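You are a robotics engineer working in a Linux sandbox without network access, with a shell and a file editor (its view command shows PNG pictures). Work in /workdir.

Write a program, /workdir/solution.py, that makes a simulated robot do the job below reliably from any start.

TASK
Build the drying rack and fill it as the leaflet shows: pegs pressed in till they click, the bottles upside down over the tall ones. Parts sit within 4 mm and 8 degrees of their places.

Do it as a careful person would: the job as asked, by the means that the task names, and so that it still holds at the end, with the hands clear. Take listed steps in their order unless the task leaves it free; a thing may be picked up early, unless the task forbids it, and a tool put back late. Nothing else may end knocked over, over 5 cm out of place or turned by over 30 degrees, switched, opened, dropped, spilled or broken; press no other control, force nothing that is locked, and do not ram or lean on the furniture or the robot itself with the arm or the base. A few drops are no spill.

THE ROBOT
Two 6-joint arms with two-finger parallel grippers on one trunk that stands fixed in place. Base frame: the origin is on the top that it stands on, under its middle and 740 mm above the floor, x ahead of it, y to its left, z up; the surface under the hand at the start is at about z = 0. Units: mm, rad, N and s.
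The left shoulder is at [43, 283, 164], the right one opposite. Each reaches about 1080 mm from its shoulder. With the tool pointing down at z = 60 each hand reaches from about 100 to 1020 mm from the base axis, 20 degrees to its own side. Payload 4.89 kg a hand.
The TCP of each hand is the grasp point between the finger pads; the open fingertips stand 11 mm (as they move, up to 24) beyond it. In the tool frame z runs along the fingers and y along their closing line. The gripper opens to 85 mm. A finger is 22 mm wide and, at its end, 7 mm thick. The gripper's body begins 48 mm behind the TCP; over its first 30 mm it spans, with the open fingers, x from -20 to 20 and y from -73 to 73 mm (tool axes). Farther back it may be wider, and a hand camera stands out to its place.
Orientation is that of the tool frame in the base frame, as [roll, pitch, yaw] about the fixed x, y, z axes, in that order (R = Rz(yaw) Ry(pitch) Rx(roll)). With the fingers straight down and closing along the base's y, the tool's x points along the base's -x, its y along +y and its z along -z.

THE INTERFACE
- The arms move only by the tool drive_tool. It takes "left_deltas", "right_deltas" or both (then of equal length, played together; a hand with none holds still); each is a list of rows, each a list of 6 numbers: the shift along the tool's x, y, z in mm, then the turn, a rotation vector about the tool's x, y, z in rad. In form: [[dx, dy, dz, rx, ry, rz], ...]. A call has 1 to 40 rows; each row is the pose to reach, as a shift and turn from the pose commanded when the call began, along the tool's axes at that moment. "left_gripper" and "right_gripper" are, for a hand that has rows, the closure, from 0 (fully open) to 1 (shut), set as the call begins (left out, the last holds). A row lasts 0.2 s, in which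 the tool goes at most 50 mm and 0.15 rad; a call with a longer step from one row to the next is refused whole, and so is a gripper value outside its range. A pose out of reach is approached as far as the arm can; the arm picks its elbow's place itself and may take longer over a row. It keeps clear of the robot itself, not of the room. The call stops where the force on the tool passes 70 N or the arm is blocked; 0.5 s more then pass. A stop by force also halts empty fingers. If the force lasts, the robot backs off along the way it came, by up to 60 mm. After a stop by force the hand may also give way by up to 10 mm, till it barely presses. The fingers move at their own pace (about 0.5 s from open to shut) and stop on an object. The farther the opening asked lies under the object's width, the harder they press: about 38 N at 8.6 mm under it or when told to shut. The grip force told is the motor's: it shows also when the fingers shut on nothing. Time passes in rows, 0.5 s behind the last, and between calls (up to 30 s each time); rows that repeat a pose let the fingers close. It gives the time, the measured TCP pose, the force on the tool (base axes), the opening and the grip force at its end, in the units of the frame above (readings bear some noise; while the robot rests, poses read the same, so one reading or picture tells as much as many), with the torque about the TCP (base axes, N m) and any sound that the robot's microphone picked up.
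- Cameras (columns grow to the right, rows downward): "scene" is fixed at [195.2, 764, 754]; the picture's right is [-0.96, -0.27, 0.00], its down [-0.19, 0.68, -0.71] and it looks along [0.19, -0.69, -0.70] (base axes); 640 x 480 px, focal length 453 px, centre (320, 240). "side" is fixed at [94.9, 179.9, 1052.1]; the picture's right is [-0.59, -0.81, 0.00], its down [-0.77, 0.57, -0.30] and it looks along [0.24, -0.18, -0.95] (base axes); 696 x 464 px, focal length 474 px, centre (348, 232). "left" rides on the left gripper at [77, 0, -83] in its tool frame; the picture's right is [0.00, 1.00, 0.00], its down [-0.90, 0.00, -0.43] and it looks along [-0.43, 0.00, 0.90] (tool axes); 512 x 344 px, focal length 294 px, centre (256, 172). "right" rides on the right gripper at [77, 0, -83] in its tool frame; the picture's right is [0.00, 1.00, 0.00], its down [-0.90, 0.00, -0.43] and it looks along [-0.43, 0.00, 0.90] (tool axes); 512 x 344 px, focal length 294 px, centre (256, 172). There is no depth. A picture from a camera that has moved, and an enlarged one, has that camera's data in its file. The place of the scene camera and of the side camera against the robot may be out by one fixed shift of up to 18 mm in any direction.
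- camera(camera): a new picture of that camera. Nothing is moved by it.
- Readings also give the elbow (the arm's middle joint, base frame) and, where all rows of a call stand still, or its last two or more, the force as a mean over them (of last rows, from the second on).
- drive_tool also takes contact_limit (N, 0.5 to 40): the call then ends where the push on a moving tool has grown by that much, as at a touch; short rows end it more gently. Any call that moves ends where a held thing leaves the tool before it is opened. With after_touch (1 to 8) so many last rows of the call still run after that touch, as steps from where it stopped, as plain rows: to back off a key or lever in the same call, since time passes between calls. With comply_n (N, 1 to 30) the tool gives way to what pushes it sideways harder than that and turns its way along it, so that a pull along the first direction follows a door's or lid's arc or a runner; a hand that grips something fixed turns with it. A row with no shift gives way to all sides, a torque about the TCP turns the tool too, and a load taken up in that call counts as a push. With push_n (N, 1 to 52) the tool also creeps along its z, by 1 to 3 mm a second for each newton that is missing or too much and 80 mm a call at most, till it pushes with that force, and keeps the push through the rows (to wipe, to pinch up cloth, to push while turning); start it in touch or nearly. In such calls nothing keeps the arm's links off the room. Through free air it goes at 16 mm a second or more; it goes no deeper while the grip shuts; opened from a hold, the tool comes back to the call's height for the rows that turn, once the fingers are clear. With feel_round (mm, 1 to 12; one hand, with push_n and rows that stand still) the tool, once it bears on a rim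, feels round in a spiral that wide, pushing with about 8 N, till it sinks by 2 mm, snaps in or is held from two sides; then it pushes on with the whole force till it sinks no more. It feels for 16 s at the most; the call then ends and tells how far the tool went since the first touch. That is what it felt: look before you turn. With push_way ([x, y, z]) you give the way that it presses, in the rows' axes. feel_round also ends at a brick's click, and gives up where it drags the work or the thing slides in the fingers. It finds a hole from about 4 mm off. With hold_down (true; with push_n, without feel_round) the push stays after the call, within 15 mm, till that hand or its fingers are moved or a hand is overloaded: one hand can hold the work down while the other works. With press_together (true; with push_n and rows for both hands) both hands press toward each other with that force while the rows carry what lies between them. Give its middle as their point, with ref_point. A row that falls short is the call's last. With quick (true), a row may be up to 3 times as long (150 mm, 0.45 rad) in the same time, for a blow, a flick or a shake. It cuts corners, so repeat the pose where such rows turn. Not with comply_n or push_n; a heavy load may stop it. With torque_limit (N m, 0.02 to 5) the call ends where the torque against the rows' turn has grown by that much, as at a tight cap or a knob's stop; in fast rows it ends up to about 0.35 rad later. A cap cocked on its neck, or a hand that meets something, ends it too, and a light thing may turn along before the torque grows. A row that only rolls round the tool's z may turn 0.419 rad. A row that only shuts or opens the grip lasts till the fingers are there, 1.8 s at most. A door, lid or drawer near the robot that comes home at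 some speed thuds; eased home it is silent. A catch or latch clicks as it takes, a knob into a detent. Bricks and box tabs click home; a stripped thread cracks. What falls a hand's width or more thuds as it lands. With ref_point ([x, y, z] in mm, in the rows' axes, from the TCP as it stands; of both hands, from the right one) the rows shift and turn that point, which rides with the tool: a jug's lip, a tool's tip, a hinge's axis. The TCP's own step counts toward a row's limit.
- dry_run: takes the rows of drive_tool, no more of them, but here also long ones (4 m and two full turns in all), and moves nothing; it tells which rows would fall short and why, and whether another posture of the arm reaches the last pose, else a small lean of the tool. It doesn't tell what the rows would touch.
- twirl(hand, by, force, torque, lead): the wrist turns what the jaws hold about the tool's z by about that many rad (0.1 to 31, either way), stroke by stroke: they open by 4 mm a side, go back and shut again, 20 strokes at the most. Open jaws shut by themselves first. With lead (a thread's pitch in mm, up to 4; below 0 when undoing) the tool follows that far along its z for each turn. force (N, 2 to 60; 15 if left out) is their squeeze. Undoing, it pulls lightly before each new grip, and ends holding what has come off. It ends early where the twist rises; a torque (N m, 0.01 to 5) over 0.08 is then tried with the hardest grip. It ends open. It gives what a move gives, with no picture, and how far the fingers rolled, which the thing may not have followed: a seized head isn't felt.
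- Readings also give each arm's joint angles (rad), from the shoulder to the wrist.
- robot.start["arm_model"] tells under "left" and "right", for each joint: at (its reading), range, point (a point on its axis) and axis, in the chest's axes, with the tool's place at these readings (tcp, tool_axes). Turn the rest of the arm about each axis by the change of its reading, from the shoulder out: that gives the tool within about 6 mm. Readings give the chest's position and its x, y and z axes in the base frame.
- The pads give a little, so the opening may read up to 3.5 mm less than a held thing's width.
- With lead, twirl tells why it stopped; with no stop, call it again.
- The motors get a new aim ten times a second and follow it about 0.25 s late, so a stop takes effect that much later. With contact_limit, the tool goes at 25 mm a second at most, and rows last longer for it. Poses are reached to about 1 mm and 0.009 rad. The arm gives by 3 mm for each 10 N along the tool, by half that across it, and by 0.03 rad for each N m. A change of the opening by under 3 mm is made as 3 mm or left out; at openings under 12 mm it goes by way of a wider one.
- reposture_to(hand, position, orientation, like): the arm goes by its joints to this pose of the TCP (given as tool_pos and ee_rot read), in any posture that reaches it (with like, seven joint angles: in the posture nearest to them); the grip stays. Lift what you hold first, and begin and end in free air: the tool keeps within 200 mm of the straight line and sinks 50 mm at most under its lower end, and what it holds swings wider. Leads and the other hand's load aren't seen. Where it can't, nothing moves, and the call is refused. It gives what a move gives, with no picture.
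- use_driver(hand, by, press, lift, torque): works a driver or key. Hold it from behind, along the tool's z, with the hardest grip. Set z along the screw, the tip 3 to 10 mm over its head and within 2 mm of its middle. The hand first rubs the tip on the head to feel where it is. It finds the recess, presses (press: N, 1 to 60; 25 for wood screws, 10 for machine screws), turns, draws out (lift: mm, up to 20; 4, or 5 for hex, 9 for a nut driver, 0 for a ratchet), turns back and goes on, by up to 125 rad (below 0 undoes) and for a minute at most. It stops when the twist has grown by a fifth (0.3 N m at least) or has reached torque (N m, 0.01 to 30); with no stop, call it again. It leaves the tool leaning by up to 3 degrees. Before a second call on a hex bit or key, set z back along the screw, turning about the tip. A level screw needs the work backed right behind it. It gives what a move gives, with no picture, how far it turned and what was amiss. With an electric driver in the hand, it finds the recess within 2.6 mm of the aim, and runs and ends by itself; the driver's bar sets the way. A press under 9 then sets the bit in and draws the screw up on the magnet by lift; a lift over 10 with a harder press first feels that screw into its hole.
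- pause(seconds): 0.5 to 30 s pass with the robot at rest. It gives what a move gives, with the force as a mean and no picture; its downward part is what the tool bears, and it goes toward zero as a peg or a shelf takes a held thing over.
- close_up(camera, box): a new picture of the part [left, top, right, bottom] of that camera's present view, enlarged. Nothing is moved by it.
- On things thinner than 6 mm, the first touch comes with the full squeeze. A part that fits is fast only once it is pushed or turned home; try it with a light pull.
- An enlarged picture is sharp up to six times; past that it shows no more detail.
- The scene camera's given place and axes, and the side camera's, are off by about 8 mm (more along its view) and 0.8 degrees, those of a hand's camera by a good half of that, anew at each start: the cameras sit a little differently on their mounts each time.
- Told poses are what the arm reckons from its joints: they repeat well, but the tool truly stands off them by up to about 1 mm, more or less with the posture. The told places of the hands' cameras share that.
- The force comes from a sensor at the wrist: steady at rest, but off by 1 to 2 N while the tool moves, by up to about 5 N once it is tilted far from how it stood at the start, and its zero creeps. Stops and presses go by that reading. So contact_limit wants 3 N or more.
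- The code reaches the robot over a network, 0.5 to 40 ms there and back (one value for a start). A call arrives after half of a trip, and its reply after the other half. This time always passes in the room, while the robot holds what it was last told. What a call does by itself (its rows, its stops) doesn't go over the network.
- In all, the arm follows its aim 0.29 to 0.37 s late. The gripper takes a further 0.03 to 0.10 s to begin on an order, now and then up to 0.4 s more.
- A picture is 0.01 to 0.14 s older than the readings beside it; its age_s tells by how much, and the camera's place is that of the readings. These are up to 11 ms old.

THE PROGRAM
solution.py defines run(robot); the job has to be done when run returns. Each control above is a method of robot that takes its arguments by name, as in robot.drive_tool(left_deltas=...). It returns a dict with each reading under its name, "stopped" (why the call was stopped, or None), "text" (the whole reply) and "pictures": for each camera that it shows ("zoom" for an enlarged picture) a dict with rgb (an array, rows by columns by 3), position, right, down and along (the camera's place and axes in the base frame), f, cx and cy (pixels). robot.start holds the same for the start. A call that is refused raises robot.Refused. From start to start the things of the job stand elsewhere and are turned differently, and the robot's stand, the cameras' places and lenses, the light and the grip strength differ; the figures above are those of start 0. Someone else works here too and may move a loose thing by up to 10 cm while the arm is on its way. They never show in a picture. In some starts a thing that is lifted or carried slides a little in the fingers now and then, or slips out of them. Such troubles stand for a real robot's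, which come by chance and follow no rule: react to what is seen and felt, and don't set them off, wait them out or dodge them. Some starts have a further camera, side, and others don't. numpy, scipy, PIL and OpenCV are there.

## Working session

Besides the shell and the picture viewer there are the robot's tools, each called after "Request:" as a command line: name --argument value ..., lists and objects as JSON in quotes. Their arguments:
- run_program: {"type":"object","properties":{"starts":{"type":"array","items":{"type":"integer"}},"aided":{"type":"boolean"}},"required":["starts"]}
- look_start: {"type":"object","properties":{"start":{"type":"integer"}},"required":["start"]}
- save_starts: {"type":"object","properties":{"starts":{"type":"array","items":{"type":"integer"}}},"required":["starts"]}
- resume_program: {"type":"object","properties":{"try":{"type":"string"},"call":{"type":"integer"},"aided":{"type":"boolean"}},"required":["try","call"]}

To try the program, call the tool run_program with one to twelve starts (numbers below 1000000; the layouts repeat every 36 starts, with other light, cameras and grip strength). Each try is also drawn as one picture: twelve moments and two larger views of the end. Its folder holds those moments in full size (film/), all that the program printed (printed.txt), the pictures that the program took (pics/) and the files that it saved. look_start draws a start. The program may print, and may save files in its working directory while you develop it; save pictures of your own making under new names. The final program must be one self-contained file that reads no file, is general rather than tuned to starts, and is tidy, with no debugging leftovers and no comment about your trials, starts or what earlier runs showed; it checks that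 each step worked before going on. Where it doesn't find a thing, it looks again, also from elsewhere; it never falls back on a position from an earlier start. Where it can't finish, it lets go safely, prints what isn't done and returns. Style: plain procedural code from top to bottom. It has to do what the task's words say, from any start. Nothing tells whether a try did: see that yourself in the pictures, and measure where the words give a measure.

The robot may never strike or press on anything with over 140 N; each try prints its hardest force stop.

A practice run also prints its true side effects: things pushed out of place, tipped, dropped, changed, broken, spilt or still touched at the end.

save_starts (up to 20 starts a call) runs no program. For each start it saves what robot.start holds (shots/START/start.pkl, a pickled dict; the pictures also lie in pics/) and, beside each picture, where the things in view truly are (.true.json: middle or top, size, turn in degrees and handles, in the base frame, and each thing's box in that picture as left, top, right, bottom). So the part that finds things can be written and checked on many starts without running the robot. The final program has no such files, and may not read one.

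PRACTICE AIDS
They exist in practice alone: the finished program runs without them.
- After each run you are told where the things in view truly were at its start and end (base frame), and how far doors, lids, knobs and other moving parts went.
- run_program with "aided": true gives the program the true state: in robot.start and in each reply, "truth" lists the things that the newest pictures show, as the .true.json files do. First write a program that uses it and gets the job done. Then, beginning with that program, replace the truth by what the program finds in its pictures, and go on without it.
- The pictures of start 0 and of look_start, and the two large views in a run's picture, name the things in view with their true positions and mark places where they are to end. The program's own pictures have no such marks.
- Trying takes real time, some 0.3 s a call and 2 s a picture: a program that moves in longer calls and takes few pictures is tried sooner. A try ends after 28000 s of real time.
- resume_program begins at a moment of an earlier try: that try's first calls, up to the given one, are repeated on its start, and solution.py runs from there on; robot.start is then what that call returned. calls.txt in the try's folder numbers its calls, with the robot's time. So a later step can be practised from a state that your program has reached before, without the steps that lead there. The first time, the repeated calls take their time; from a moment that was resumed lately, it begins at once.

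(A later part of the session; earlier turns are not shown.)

```bash
cd /workdir && cat dev/p1_geometry.py dev/p2_motion.py
```

```text
"""Build the drying rack as the leaflet shows and fill it.

The hand cameras are calibrated on the sockets of the deck. Every part is then found by its colour and
outline, gripped, passed to the other hand if it has to be turned over, put in, and looked at again.
Lengths are in mm; poses are 4 x 4 matrices in the base frame.
"""
import collections
import functools
import itertools

import cv2
import numpy as np
from scipy.optimize import least_squares
from scipy.spatial.transform import Rotation

X, Y, Z = np.eye(3)
HANDS = ("left", "right")
OTHER = {"left": "right", "right": "left"}

# Parts as (height, radius) outlines about the axis that points up in the finished rack.
OUTLINES = {
    "green peg": [(0, 2.7), (1, 3.6), (8, 3.6), (8, 6.1), (80, 6.1), (86, 3.5)],
    "yellow peg": [(0, 2.7), (1, 3.6), (8, 3.6), (8, 6.5), (42, 6.4), (48, 3.6)],
    "holder": [(0, 16.25), (61.5, 16.25)],
    "collar": [(0, 19.7), (18, 19.7), (18, 16.2), (0, 16.2), (0, 19.7)],
    "seal": [(0, 19.7), (6, 19.7), (6, 14.3), (0, 14.3), (0, 19.7)],
    "bottle": [(0, 16.0), (14, 16.0), (18, 19.6), (24, 22.0), (109, 22.0), (112, 19.5)],
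    "brush": [(0, 8.0), (76, 8.0), (86, 4.5), (86, 10.7), (124, 10.9), (128, 2.0)],
}
LENGTH = {kind: max(h for h, _ in outline) for kind, outline in OUTLINES.items()}
RADIUS = {kind: max(r for _, r in outline) for kind, outline in OUTLINES.items()}
RINGS = ("collar", "seal")
SLIM = ("green peg", "yellow peg", "brush")
BRISTLES = 85.0
MOUTHS = {"bottle": [(-1, 12.5)], "holder": [(1, 13.2)], "collar": [(1, 16.2), (1, 19.7), (-1, 16.2), (-1, 19.7)]}
SOCKET = [(0, 7.75), (7.8, 7.75)]

# For each kind of part: the width that the fingers meet, how far under it they are sent, the heights between
# which they may bear, how much of that they must cover, and how far the part is lowered straight into place.
WIDTH = {"deck": 8.4, "green peg": 12.2, "yellow peg": 13.0, "holder": 32.5, "collar": 39.4, "seal": 39.4,
         "bottle": 44.0, "brush": 21.5}
SQUEEZE = {"deck": 9, "green peg": 13, "yellow peg": 13, "holder": 7, "collar": 7, "seal": 14, "bottle": 7,
           "brush": 7}
SHANK = {"green peg": (9, 80), "yellow peg": (8, 42), "holder": (0, 61), "collar": (0, 18), "bottle": (24, 109),
         "brush": (86, 124)}
LEAST_BITE = {"green peg": 8, "yellow peg": 6, "holder": 12, "collar": 8, "bottle": 12, "brush": 15}
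LEAD_IN = {"deck": 30, "green peg": 25, "yellow peg": 25, "holder": 25, "collar": 62, "seal": 54, "bottle": 100,
           "brush": 75}

# How high above its place a part may come to a touch, and the parts that fit too closely to go in by sight alone.
SEATED = {"deck": 2.0, "holder": 3.0, "collar": 6.0, "seal": 3.5, "bottle": 10.0, "brush": 20.0}
TIGHT = ("deck", "green peg", "yellow peg", "holder")

# How high above its place a peg stands once its stud has entered the hole, and where it rests before the click.
STUD_ENTERED, DETENT = 5.8, 3.7

# By how many degrees the tool may be off the top of a part that it puts in.
MOST_PITCH = {kind: 30 if "peg" in kind else 55 for kind in WIDTH}

# The slopes of its axis, in degrees, at which a part may be put down on the board, the steadiest first.
STEADY = {"deck": (90,), **dict.fromkeys(RINGS, (90, -90, 60, -60, 40, -40, 20, -20)),
          **dict.fromkeys(SLIM, (0, 20, -20, 40, -40, 60, -60)),
          **dict.fromkeys(("holder", "bottle"), (90, -90, 0, 20, -20, 40, -40, 60, -60))}

# The deck, from the middle of its upper face, with x toward the green row.
DECK_HALF = (71.5, 111.5)
DECK_THICKNESS = 5.6
DECK_LEVEL = 23.6
SOCKET_HEIGHT = 7.8
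YELLOW_SOCKETS = [(-42, 81), (-42, 27), (-42, -27), (-42, -81)]
GREEN_SOCKETS = [(40, 84), (40, 26), (40, -32)]
SOCKET_TOPS = np.array([(x, y, SOCKET_HEIGHT) for x, y in YELLOW_SOCKETS + GREEN_SOCKETS])
DECK_MARKS = np.r_[SOCKET_TOPS, [(x * DECK_HALF[0], y * DECK_HALF[1], 0) for x in (1, -1) for y in (1, -1)]]
HOLDER_SEAT = (40, -85)
TAB = ((-6, 2.4), (-22, 22), (0, 30.4))
SEATS = {"deck": [(0, 0)], "green peg": GREEN_SOCKETS, "yellow peg": YELLOW_SOCKETS, "holder": [HOLDER_SEAT],
         "collar": YELLOW_SOCKETS[:2], "seal": YELLOW_SOCKETS[2:], "bottle": GREEN_SOCKETS, "brush": [HOLDER_SEAT]}
STEPS = [(kind, seat) for kind, seats in SEATS.items() for seat in seats]

# The tray, and the board that it is fixed on, from the middle of the tray at table level.
TRAY_HALF = (75.6, 115.5)
TRAY_RIM = 26.0
BOARD = ((-126, 186), (-402, 402), (0, 6))
STANDS = ([(-95, 195 + 55 * i, 10.7, 16) for i in range(4)] + [(-90, -170 - 55 * i, 10.7, 16) for i in range(3)]
          + [(62, -335, 13.5, 22)])
STAND_BORE = 4.2
RAILS = [((-27, 17), (y - 12, y + 12), (6, 14)) for y in (-180, -255)]
CHOCKS = [((-83, 83), (-42, 42), (6, 16)), ((-42, 42), (-123, 123), (6, 16))]
FURNITURE = [((410, 900), (-2000, 2000), (-100, 2000)), ((363, 900), (345, 2000), (305, 2000)),
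             ((85, 900), (-2000, -620), (490, 2000)), ((85, 900), (-2000, 2000), (880, 2000))]
UNEXPLORED = [((480, 900), (-400, 450), (0, 290)), ((680, 900), (-2000, 2000), (0, 2000)),
              ((350, 900), (-2000, -490), (490, 2000)), ((630, 900), (225, 2000), (305, 2000))]
SEARCH_SPOTS = [(330, 130), (300, 440), (130, 260), (330, -180), (380, -480), (130, -260), (520, -330), (500, 420),
                (130, 0), (200, -650), (200, 650)]
LEAFLET_MIDDLE, LEAFLET_FACING = (282, 0, 138), (-268, 0, 145)
MEETING_SPACE = ((270, -200, 230), (470, 200, 420))
ABOVE_THINGS = 135.0
BLOCKS = {"deck": (DECK_HALF, -2.5, 0), "tray": (TRAY_HALF, 6, TRAY_RIM), "leaflet": ((152, 210), -2, 0),
          "board": ((154, 400), 0, 6)}

# A colour lies within bounds on redness, yellowness and lightness: each row, ending in a constant, is above 0.
COLOURS = {
    "yellow": [(-18, 7, 0, -1.5), (0, 7, 0, -3.0), (15, 0, 0, 0.6)],
    "green": [(-12, 0, 0, -0.5), (3, 7, 0, -0.7)],
    "teal": [(-15, 0, 0, -1.7), (-3, -7, 0, 0.7)],
    "orange": [(15, -4.8, 0, -0.9), (-3, 9, 0, -3.3)],
    "pink": [(10, -4, 0, -0.9), (3, -9, 0, 3.3)],
    "blue": [(-8, -10, 0, 0.5), (25, -5, 0, 1.2), (0, 0, 5, -1.8)],
    "shaded blue": [(0, -15, -4.5, 6.9), (25, -5, 0, 1.2), (0, 0, 8, -2.4)],
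    "black": [(0, -4.5, -9, 5.0), (15, 0, 0, 1.0)],
    "white": [(0, -12, 0, 1.6), (0, 0, 4, -3.0), (20, 0, 0, 1.0)],
}
COLOUR = {"green peg": "green", "yellow peg": "yellow", "holder": "teal", "collar": "black", "seal": "orange",
          "bottle": "blue", "brush": "pink", "deck": "white", "tray": "teal", "leaflet": "white", "board": None}
WOOD = np.array([1.3, 1.0, 0.66])
GLARE = 240
PICTURE = np.array([512.0, 344.0])
ROUND = np.array([(np.cos(a), np.sin(a), 0) for a in np.arange(24) * np.pi / 12])

# Families of directions that the axis of a loose part may have.
AT_REST = [[Z], ROUND[:12]]
LEANING = [np.cos(slope) * ROUND + np.sin(slope) * Z for slope in np.radians((22, 42, 62))]

# The right arm; the left one is its mirror image.
SHOULDER = np.array([60.0, -420.0, 164.0])
UPPER_ARM, FOREARM, SIDE_STEP, WRIST, TOOL = 425.0, 392.0, 134.0, 100.0, 242.0
JOINT_LOW = np.array([-2.9, -1.6, 0.45, -1.08, 0.3, -2.98])
JOINT_HIGH = np.array([2.9, 1.9, 2.8, 4.7, 2.8, 2.98])
JOINT_DOUBT = 0.0018
JOINT_LEVERS = np.array([750.0, 750.0, 550.0, 330.0, 280.0, 110.0])
LIMB_RADII = np.array([60.0, 61.0, 52.0, 59.0, 42.0, 42.0, 42.0, 41.0])
LIMB_BERTHS = np.array([2.0, 2.0, 15.0, 22.0, 22.0, 22.0, 22.0, 22.0])
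SHOULDER_BERTH = 18.0
FULL_GAP = 85.0
FAR = 130.0
PARKED = [np.array([pan, -0.35, 1.85, 1.5, 1.57, 0.0]) for pan in (-0.35, -1.3, -2.5)]

# How far the tool drifts away from its shoulder for each newton that it pushes down with.
DRIFT = 0.075

# The state of the job, set up by run:
#   robot, now, load      the robot, its latest readings, and what each hand holds
#   things, fixtures      the things that have been seen, with their poses, and the fixed solids round them
#   board, overview       the pose of the board, and the first views of it
#   lost, fallen          where a part was last lost, and the kinds of parts that may have fallen
#   tried, balks          the ways tried at the present step, and how often its part would not go in
#   clicked, troubled     whether the present peg has clicked, and whether the last step went wrong
#   offsets               how far the joints of each arm truly stand from their readings
#   calibrated, correction, balance, focal      what is known of each hand camera
job = {}


class Trouble(Exception):
    """A step has not worked out; it may be tried again."""


class Impasse(Exception):
    """The job cannot go on."""


# ---------------------------------------------------------------- poses

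def unit(v):
    return np.asarray(v, float) / np.linalg.norm(v, axis=-1, keepdims=True)


def frame(place, z=Z, x=X):
    """The pose at a place with this z axis, its x axis as near to x as can be."""
    z = unit(z)
    y = np.cross(z, x)
    y = unit(y if np.linalg.norm(y) > 1e-6 else np.cross(z, np.roll(x, 1)))
    pose = np.eye(4)
    pose[:3] = np.column_stack([np.cross(y, z), y, z, place])
    return pose


def turn(vector, place=(0, 0, 0)):
    """The pose of a rotation vector and a place; also of many at once."""
    rotation = Rotation.from_rotvec(vector).as_matrix()
    pose = np.zeros(rotation.shape[:-2] + (4, 4))
    pose[..., :3, :3], pose[..., :3, 3], pose[..., 3, 3] = rotation, place, 1
    return pose


def shifted(pose, by):
    pose = np.array(pose)
    pose[..., :3, 3] += by
    return pose


def apply(pose, points):
    return np.asarray(points, float) @ np.swapaxes(pose[..., :3, :3], -1, -2) + pose[..., None, :3, 3]


def steps(start, ends):
    """The shifts and rotation vectors from one pose to others, along its own axes."""
    relative = np.linalg.inv(start) @ ends
    return relative[..., :3, 3], Rotation.from_matrix(relative[..., :3, :3]).as_rotvec()


def angle(a, b):
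    return np.degrees(np.arccos(np.clip(np.dot(unit(a), unit(b)), -1, 1)))


def straight(start, end, step=45.0):
    """Poses on the straight way to the end pose."""
    shift, rotation = steps(start, end)
    count = int(max(np.linalg.norm(shift) / step, np.linalg.norm(rotation) / 0.14)) + 1
    shares = np.linspace(0, 1, count + 1)[1:, None]
    return start @ turn(shares * rotation, shares * shift)


# ---------------------------------------------------------------- kinematics

def mirror(hand):
    return np.array([1.0, -1.0 if hand == "left" else 1.0, 1.0, 1.0])


def forward(hand, joints):
    """The tool pose, and the two ends of each limb from the base to the gripper."""
    q = [np.asarray(joints, float)[..., i, None] for i in range(6)]
    out, side = np.cos(q[0]) * X + np.sin(q[0]) * Y, np.cos(q[0]) * Y - np.sin(q[0]) * X
    shoulder = SHOULDER + 0 * out
    elbow = shoulder + UPPER_ARM * (np.sin(q[1]) * out + np.cos(q[1]) * Z)
    wrist = elbow + FOREARM * (np.sin(q[1] + q[2]) * out + np.cos(q[1] + q[2]) * Z)
    pitch = q[1] + q[2] - q[3]
    link = np.cos(pitch) * out - np.sin(pitch) * Z
    z = np.cos(q[4]) * side - np.sin(q[4]) * (np.cos(pitch) * Z + np.sin(pitch) * out)
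    x = -np.cos(q[5]) * link - np.sin(q[5]) * np.cross(z, link)
    knee = wrist + SIDE_STEP * side
    hub = knee + WRIST * link
    pose = np.zeros(z.shape[:-1] + (4, 4))
    pose[..., :3, :], pose[..., 3, 3] = np.stack([x, np.cross(z, x), z, hub + TOOL * z], -1), 1
    limbs = [(shoulder - 160 * Z, shoulder + 8 * Z), (shoulder, shoulder + 150 * side),
             (shoulder + 138 * side, elbow + 138 * side), (elbow + 150 * side, elbow + 20 * side),
             (elbow + 7 * side, wrist + 7 * side), (wrist - 12 * side, knee), (knee - 18 * link, hub),
             (hub - 18 * z, hub + 110 * z)]
    flip = mirror(hand)
    return pose * np.outer(flip, flip), np.stack([np.stack(ends, -2) for ends in limbs], -3) * flip[:3]


def inverse(hand, pose):
    """The joint angles for a tool pose with the elbow up; not a number where it is out of reach."""
    pose = pose * np.outer(mirror(hand), mirror(hand))
    x, z = pose[..., :3, 0], pose[..., :3, 2]
    hub = pose[..., :3, 3] - TOOL * z - SHOULDER
    with np.errstate(invalid="ignore"):
        pan = np.arctan2(hub[..., 1], hub[..., 0]) - np.arcsin(SIDE_STEP / np.hypot(hub[..., 0], hub[..., 1]))
        out = np.cos(pan)[..., None] * X + np.sin(pan)[..., None] * Y
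        pitch = np.arctan2(-(z * out).sum(-1), -z[..., 2])
        link = np.cos(pitch)[..., None] * out - np.sin(pitch)[..., None] * Z
        wrist = hub - WRIST * link
        ahead, up = (wrist * out).sum(-1), wrist[..., 2]
        elbow = np.arccos((ahead ** 2 + up ** 2 - UPPER_ARM ** 2 - FOREARM ** 2) / (2 * UPPER_ARM * FOREARM))
        lift = np.arctan2(ahead, up) - np.arctan2(FOREARM * np.sin(elbow), UPPER_ARM + FOREARM * np.cos(elbow))
        bend = (lift + elbow - pitch + 1.3) % (2 * np.pi) - 1.3
        swing = np.arccos((z * np.cross(Z, out)).sum(-1))
        roll = np.arctan2(-(x * np.cross(z, link)).sum(-1), -(x * link).sum(-1))
    return np.stack([pan, lift, elbow, bend, swing, roll], -1)


def in_range(joints, margin=0.0):
    return ((joints > JOINT_LOW + margin) & (joints < JOINT_HIGH - margin)).all(-1)


def stray(hand, joints):
    """The shift and turn from the told pose of a hand to its true one, in this posture."""
    return forward(hand, joints)[0] @ np.linalg.inv(forward(hand, joints - job["offsets"][hand])[0])


def posture(hand):
    return np.delete(job["now"][hand + "_joint angles"], 2) + job["offsets"][hand]


def tool(hand):
    rotation = Rotation.from_euler("xyz", job["now"][hand + "_ee_rot"])
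    return stray(hand, posture(hand)) @ turn(rotation.as_rotvec(), job["now"][hand + "_tool_pos"])


def force_on(hand):
    return np.array(job["now"][hand + "_contact_force"])


def gap(hand):
    return job["now"][hand + "_finger_gap"]


def fingertip(opening):
    """How far the fingertips stand beyond the TCP at this opening."""
    return np.sqrt(57.5 ** 2 - (opening / 2 - 5.7) ** 2) - 33.3


# ---------------------------------------------------------------- room for the arms

def box(pose, spans, skin=0.0):
    """A solid as one row: middle, axes, half sizes, whether it is round, and the thickness of its skin."""
    spans = np.array(spans, float)
    return np.r_[apply(pose, [spans.mean(1)])[0], pose[:3, :3].T.ravel(), np.diff(spans)[:, 0] / 2, 0, skin]


def cylinder(start, end, radius, skin=0.0):
    start, end = np.asarray(start, float), np.asarray(end, float)
    axes = frame(start, end - start)[:3, :3]
    return np.r_[(start + end) / 2, axes.T.ravel(), radius, radius, np.linalg.norm(end - start) / 2, 1, skin]


CAMERA = frame((77, 0, -83), (-0.4302, 0, 0.9028), Y)
DRAWN_BACK = turn(np.zeros((4, 3)), np.outer([0, -20, -45, -70], Z))
MAST = [cylinder((0, 0, 97), (-170, 0, 870), 0, 20), cylinder((-170, 0, 800), (-170, 0, 930), 0, 70)]
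MAST_FOOT = [cylinder((0, 0, 0), (0, 0, 70), 48, 6), box(np.eye(4), ((-105, 68), (-20, 20), (75, 105)), 6)]
FEET = MAST_FOOT + [cylinder((SHOULDER[0], y, low), (SHOULDER[0], y, high), radius, 10)
                    for y in (SHOULDER[1], -SHOULDER[1]) for low, high, radius in ((0, 100, 73), (39, 85, 95))]
< truncated lines 313-328 >
... * b), a) - solids[:, 12]
    b = np.where(is_round, np.float32(-1e3), b - solids[:, 13])
    c = c - solids[:, 14]
    outside = np.sqrt(np.maximum(a, 0) ** 2 + np.maximum(b, 0) ** 2 + np.maximum(c, 0) ** 2)
    return (outside + np.minimum(np.maximum(np.maximum(a, b), c), 0) - solids[:, 16]).min(-1)


def finger_boxes(opening):
    """The spans of the two pads and of the plates behind them, in the tool frame."""
    half, tip = opening / 2, fingertip(opening)
    return [((-width, width), sorted((side * (half + near), side * (half + far))), (tip - 40, tip - short))
            for side in (1, -1) for width, near, far, short in ((11, 0, 7.5, 0), (7.5, 7.5, 13, 4.5))]


@functools.lru_cache(64)
def hand_balls(opening):
    """Balls (x, y, z, radius) that cover the gripper and its camera, in the tool frame, without the fingers."""
    half, tip, shut = opening / 2, fingertip(opening), 1 - opening / FULL_GAP
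    joint, crank = np.array([half + 24, tip - 52]), np.array([62 - 7 * shut, -87 + 24 * shut])
    knuckle, root = np.array([half + 8, tip - 47]), np.array([13, -77])
    balls = [(80, 0, -98, 22), (52, 0, -115, 10), (-42, 0, -92, 20), (-42, 0, -108, 20), (0, 0, -118, 40)]
    for side in (1, -1):
        balls += [(0, side * 14, -70, 22), (0, side * 28, -85, 20), (0, side * (half + 15), tip - 50, 13)]
        balls += [(x, side * y, z, 9) for x in (-6, 6) for y, z in np.linspace(joint, crank, 4)]
        balls += [(x, side * y, z, 7) for x in (-11, 11) for y, z in np.linspace(knuckle, root, 3, endpoint=False)]
    return np.array(balls, float)


@functools.lru_cache(64)
def finger_points(opening):
    """Points along the edges and faces of the fingers, as balls without a radius."""
    points = []
    for across, thick, along in finger_boxes(opening):
        points += itertools.product(np.linspace(*across, 5), thick, [along[1]], [0])
        points += itertools.product(np.linspace(*across, 3), thick, along[1] - np.array([5, 12, 22, 34]), [0])
    return np.array(points)


def part_balls(thing):
    """Balls that cover a part, in its own frame."""
    if thing["kind"] == "deck":
        return np.array([(x, y, 0, 14) for x in np.linspace(-62, 62, 5) for y in np.linspace(-102, 102, 8)])
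    length, radius = LENGTH[thing["kind"]], RADIUS[thing["kind"]]
    end = max(length / 2 - 0.6 * radius, 0)
    return np.array([(0, 0, z, 1.1 * radius) for z in np.linspace(-end, end, int(length / radius) + 1)])


def part_solids(thing):
    pose = thing["pose"]
    if thing["kind"] == "deck":
        studs = [(x, y, 8.0) for x, y in YELLOW_SOCKETS + GREEN_SOCKETS] + [HOLDER_SEAT + (21.0,)]
        return ([box(pose, [(-h, h) for h in DECK_HALF] + [(-DECK_THICKNESS, 0)]),
                 box(pose, TAB)]
                + [cylinder(*apply(pose, [(x, y, 0), (x, y, SOCKET_HEIGHT)]), r) for x, y, r in studs])
    if thing["kind"] == "tray":
        x, y = TRAY_HALF
        walls = [((-x, x), sorted((s * y, s * (y - 3)))) for s in (1, -1)]
        walls += [(sorted((s * x, s * (x - 3))), (-y, y)) for s in (1, -1)]
        return [box(pose, wall + ((6, TRAY_RIM),)) for wall in walls] + [box(pose, ((-x, x), (-y, y), (6, 12)))]
    if thing["kind"] == "leaflet":
        return [box(pose, [(-h - 3, h + 3) for h in BLOCKS["leaflet"][0]] + [(-130, 2)])]
    half = LENGTH[thing["kind"]] / 2
    return [cylinder(*apply(pose, [(0, 0, -half), (0, 0, half)]), RADIUS[thing["kind"]])]


def room_solids(but=None):
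    """All that stands on the table, and the furniture. What is on the deck has left the table with it."""
    things = [thing for thing in job["things"] if thing is not but and ("seat" not in thing or known("deck"))]
    return job["fixtures"] + [solid for thing in things for solid in part_solids(thing)]


def gripper_solids(pose, opening):
    balls = hand_balls(opening)
    solids = [np.r_[middle, np.eye(3).ravel(), 0, 0, 0, 0, radius]
              for middle, radius in zip(apply(pose, balls[:, :3]), balls[:, 3])]
    return solids + [box(pose, spans) for spans in finger_boxes(opening)]


def limb_distances(points, ends):
    """The distance of points to the middle line of a limb, for many postures at once."""
    along = (ends[:, 1] - ends[:, 0])[:, None]
    offset = points - ends[:, :1]
    share = np.clip((offset * along).sum(-1) / (along * along).sum(-1), 0, 1)
    return np.linalg.norm(offset - share[..., None] * along, axis=-1)


def arm_balls(hand, joints, opening, load=None):
    """Balls that cover an arm in many postures: their middles and radii, the limb of each, and the limbs' ends."""
    pose, limbs = forward(hand, np.atleast_2d(joints))
    counts = (0, 3, 9, 3, 10, 4, 4, 4)
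    groups = [hand_balls(opening), finger_points(opening)]
    if load is not None:
        balls = part_balls(load)
        groups.append(np.column_stack([apply(load["grip"], balls[:, :3]), balls[:, 3]]))
    middles = [np.linspace(limbs[:, i, 0], limbs[:, i, 1], count, axis=1) for i, count in enumerate(counts)]
    middles += [apply(pose, balls[:, :3]) for balls in groups]
    radii = np.concatenate([np.repeat(LIMB_RADII, counts)] + [balls[:, 3] for balls in groups])
    limb = np.repeat(np.arange(len(middles)), [m.shape[1] for m in middles])
    return np.concatenate(middles, 1), radii, limb, limbs


def leeway(hand, joints, opening, room, other=None, load=None, travelling=False):
    """By how many mm each posture keeps its safe distances; below zero where it does not.

    The columns are for the room, the arm itself, the two groups of solids of the other arm, and the height.
    A travelling arm keeps wide of everything, and high enough to pass over any part, wherever that may be put.
    """
    points, radii, limb, limbs = arm_balls(hand, joints, opening, load)
    margin = np.where(limb < 8, 10.0, np.where(limb == 8, 4.0, 0.8)) + 8.0 * travelling
    margin[limb == 1], margin[limb == 2] = SHOULDER_BERTH, 3.0
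    free = np.full((len(points), 5), 100.0)
    free[:, 0] = (distances(points, room) - radii - margin).min(1)
    free[:, 1] = (distances(points[:, limb > 3], FEET) - radii[limb > 3] - 0.8).min(1)
    for own, first, safe in ((0, 4, 22), (1, 4, 24), (2, 5, 40), (4, 8, 20)):
        far = limb >= first
        apart = limb_distances(points[:, far], limbs[:, own]) - radii[far] - LIMB_RADII[own] - safe
        free[:, 1] = np.minimum(free[:, 1], apart.min(1))
    if other is not None:
        free[:, 2] = (distances(points, other[0]) - radii - 22).min(1)
        free[:, 3] = (distances(points, other[1]) - radii - np.where(limb < 8, 22, margin)).min(1)
    if travelling:
        free[:, 4] = (points[..., 2] - radii)[:, limb > 3].min(1) - ABOVE_THINGS
    return free


def other_arm(hand, joints=None, opening=None):
    """The solids of the camera mast and the other arm; and those of them that a gripper may come nearer to."""
    other = OTHER[hand]
    pose, limbs = forward(other, posture(other) if joints is None else joints)
    gripper, load = gripper_solids(pose, opening or gap(other)), job["load"][other]
    if load is not None and opening is None:
        gripper += part_solids({"kind": load["kind"], "pose": pose @ load["grip"]})
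    arm = [cylinder(*ends, 0, radius) for ends, radius in zip(limbs, LIMB_RADII + LIMB_BERTHS)]
    return MAST + arm, MAST_FOOT + gripper


def effort(start, joints):
    """About how many seconds it takes from one posture to others."""
    return np.linalg.norm((joints - start) * np.array([2.4, 2.0, 1.6, 1.4, 1.4, 1.3]), axis=-1)


def way_is_free(start, end, check):
    count = int(np.linalg.norm((end - start) * JOINT_LEVERS) / 18) + 2
    way = np.linspace(start, end, count)[1:]
    return all(check(way[first::4]).all() for first in (2, 0, 1, 3) if len(way) > first)


def find_way(hand, goal, opening):
    """Postures that lead an arm to the goal through free room, by two growing trees where need be; or None."""
    start, room, other = posture(hand), room_solids(), other_arm(hand)

    def free_by(joints):
        return leeway(hand, joints, opening, room, other, job["load"][hand], travelling=True)

    ends = np.array([start, goal])
    slack = np.minimum(free_by(ends), 0) - 1

    def check(joints):
        away = np.linalg.norm((joints - ends[:, None]) * JOINT_LEVERS, axis=-1)[..., None]
        needed = slack[:, None] + np.maximum(away - 60, 0) * np.array([0.1, 0.03, 0.05, 0.1, 0.25])
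        return (free_by(joints) >= np.minimum(needed.min(0), 0)).all(1)

    if way_is_free(start, goal, check):
        return [start, goal]
    random = job["random"]
    trees = [[(start, [start])], [(goal, [goal])]]
    for attempt in range(400):
        growing, facing = trees[attempt % 2], trees[1 - attempt % 2]
        aim = start + random.random() * (goal - start) + random.normal(size=6) * min(0.25 + attempt / 150, 1.0)
        node, way = min(growing, key=lambda entry: effort(entry[0], aim))
        aim = np.clip(node + (aim - node) * min(1, 1.5 / effort(node, aim)), JOINT_LOW + 0.15, JOINT_HIGH - 0.1)
        if not (check(aim[None])[0] and way_is_free(node, aim, check)):
            continue
        growing.append((aim, way + [aim]))
        node, rest = min(facing, key=lambda entry: effort(entry[0], aim))
        if way_is_free(aim, node, check):
            way = (way + [aim] + rest[::-1])[::-1 if attempt % 2 else 1]
            short = [0]
            while short[-1] < len(way) - 1:
                short.append(next(i for i in range(len(way) - 1, short[-1], -1)
                                  if i == short[-1] + 1 or way_is_free(way[short[-1]], way[i], check)))
            return [way[i] for i in short]
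    return None


# ---------------------------------------------------------------- moving

def drive(hand, poses, opening=None, **options):
    """Play poses as rows; tells why the call stopped, or None."""
    poses = np.r_[[tool(hand)], poses]
    joints = inverse(hand, poses)
    told = np.linalg.inv(stray(hand, np.where(np.isnan(joints), posture(hand), joints))) @ poses
    options[hand + "_deltas"] = np.hstack(steps(told[0], told[1:])).round(6).tolist()
    if opening is not None:
        options[hand + "_gripper"] = float(np.clip(1 - opening / FULL_GAP, 0, 1))
    job["now"] = job["robot"].drive_tool(**options)
    job["clicked"] |= "snap" in job["now"]["text"] or "click" in job["now"]["text"]
    return job["now"]["stopped"]


def play(hand, poses, opening=None):
    """Follow poses through free air; tells whether the tool has arrived."""
    poses = list(poses) + [poses[-1]] * 2
    while poses:
        poses[:1] = straight(tool(hand), poses[0], 48)
        too_far = np.linalg.norm(steps(tool(hand), np.array(poses[:40]))[1], axis=1) > 2.9
        count = np.argmax(too_far) if too_far.any() else len(too_far)
        rows, poses = poses[:count], poses[count:]
        stopped = drive(hand, rows, opening)
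        if stopped:
            raise Trouble(f"the {hand} arm was stopped: {stopped}")
        shift, rotation = steps(tool(hand), rows[-1])
        if np.linalg.norm(shift) > 8 or np.linalg.norm(rotation) > 0.06:
            return False
    return True


def move(hand, poses, opening=None):
    """Go straight from one pose to the next."""
    poses = [tool(hand)] + list(poses)
    if not play(hand, np.concatenate([straight(a, b) for a, b in zip(poses, poses[1:])]), opening):
        raise Trouble(f"the {hand} arm fell short of its goal")


def align(hand, pose):
    """Move to a pose, and take out what error is left."""
    for _ in range(4):
        shift, rotation = steps(tool(hand), pose)
        if np.linalg.norm(shift) > 0.5 or np.linalg.norm(rotation) > 0.005:
            move(hand, [pose])


def follow(hand, goal, opening=None):
    """Move an arm to a posture along a free way, at the pace that the rows allow; tells whether it got there."""
    way = find_way(hand, goal, max(gap(hand), opening or 0))
    if way is None:
        return False
    exact = inverse(hand, tool(hand))
    way[0] = exact if np.isfinite(exact).all() else way[0]
    fine = np.concatenate([np.linspace(a, b, int(effort(a, b) * 60) + 2) for a, b in zip(way, way[1:])])
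    poses = forward(hand, fine)[0]
    shifts, rotations = steps(poses[:-1], poses[1:])
    pace = np.maximum(np.linalg.norm(shifts, axis=1) / 47, np.linalg.norm(rotations, axis=1) / 0.14)
    rows = np.r_[0, np.cumsum(np.maximum(pace, np.abs(np.diff(fine, axis=0)).max(1) / 0.2))]
    marks = np.linspace(0, rows[-1], int(rows[-1]) + 2)[1:]
    return play(hand, forward(hand, np.column_stack([np.interp(marks, rows, q) for q in fine.T]))[0], opening)


def parkings(hand):
    """The parked postures of an arm that its shoulder can swing to, past the things that stand beside it."""
    for parked in PARKED:
        sweep = np.linspace(np.r_[posture(hand)[0], parked[1:]], parked, 30)
        room = distances(forward(hand, sweep)[1][:, 1, 1], room_solids()) - LIMB_RADII[1]
        if room.min() >= min(SHOULDER_BERTH, room[0]):
            yield parked


def try_travel(hand, goal, opening=None, parked=None):
    """Bring an arm to a posture, and tell whether it got there.

    The other arm is first brought to its own, and parked if it still bars the way.
    """
    other = OTHER[hand]
    postures = [posture(other) if parked is None else parked]
    for parked in itertools.chain(postures, parkings(other) if job["load"][other] is None else ()):
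        if is_spared(hand, goal, parked, opening or gap(hand), -3):
            ready = (effort(posture(other), parked) < 0.1
                     or is_spared(other, parked, posture(hand), gap(other), -3) and follow(other, parked)
                     or follow(hand, PARKED[0]) and follow(other, parked))
            if ready and follow(hand, goal, opening):
                return True
    return False


def travel(hand, goal, opening=None, parked=None):
    if not try_travel(hand, goal, opening, parked):
        raise Trouble(f"there is no free way for the {hand} arm")


def is_spared(hand, joints, parked, opening, least=0):
    """Whether these postures of an arm keep clear of the other arm in its posture."""
    return leeway(hand, joints, opening, [], other_arm(hand, parked), job["load"][hand])[:, 2:4].min() >= least


def aside(hand, joints, opening):
    """A posture of the other arm that leaves room for these postures: its present one or a parked one; or None."""
    postures = itertools.chain([posture(OTHER[hand])], parkings(OTHER[hand]))
    return next((parked for parked in postures if is_spared(hand, joints, parked, opening)), None)


def set_gap(hand, opening):
    drive(hand, [tool(hand)] * 2, opening)


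def creep(hand, poses, limit=5.0):
    """Move slowly through poses, up to a touch; tells whether there was none."""
    poses = [tool(hand)] + list(poses)
    rows = np.concatenate([straight(a, b, 4.5) for a, b in zip(poses, poses[1:])])
    return not any(drive(hand, rows[first:first + 40], contact_limit=limit) for first in range(0, len(rows), 40))
```

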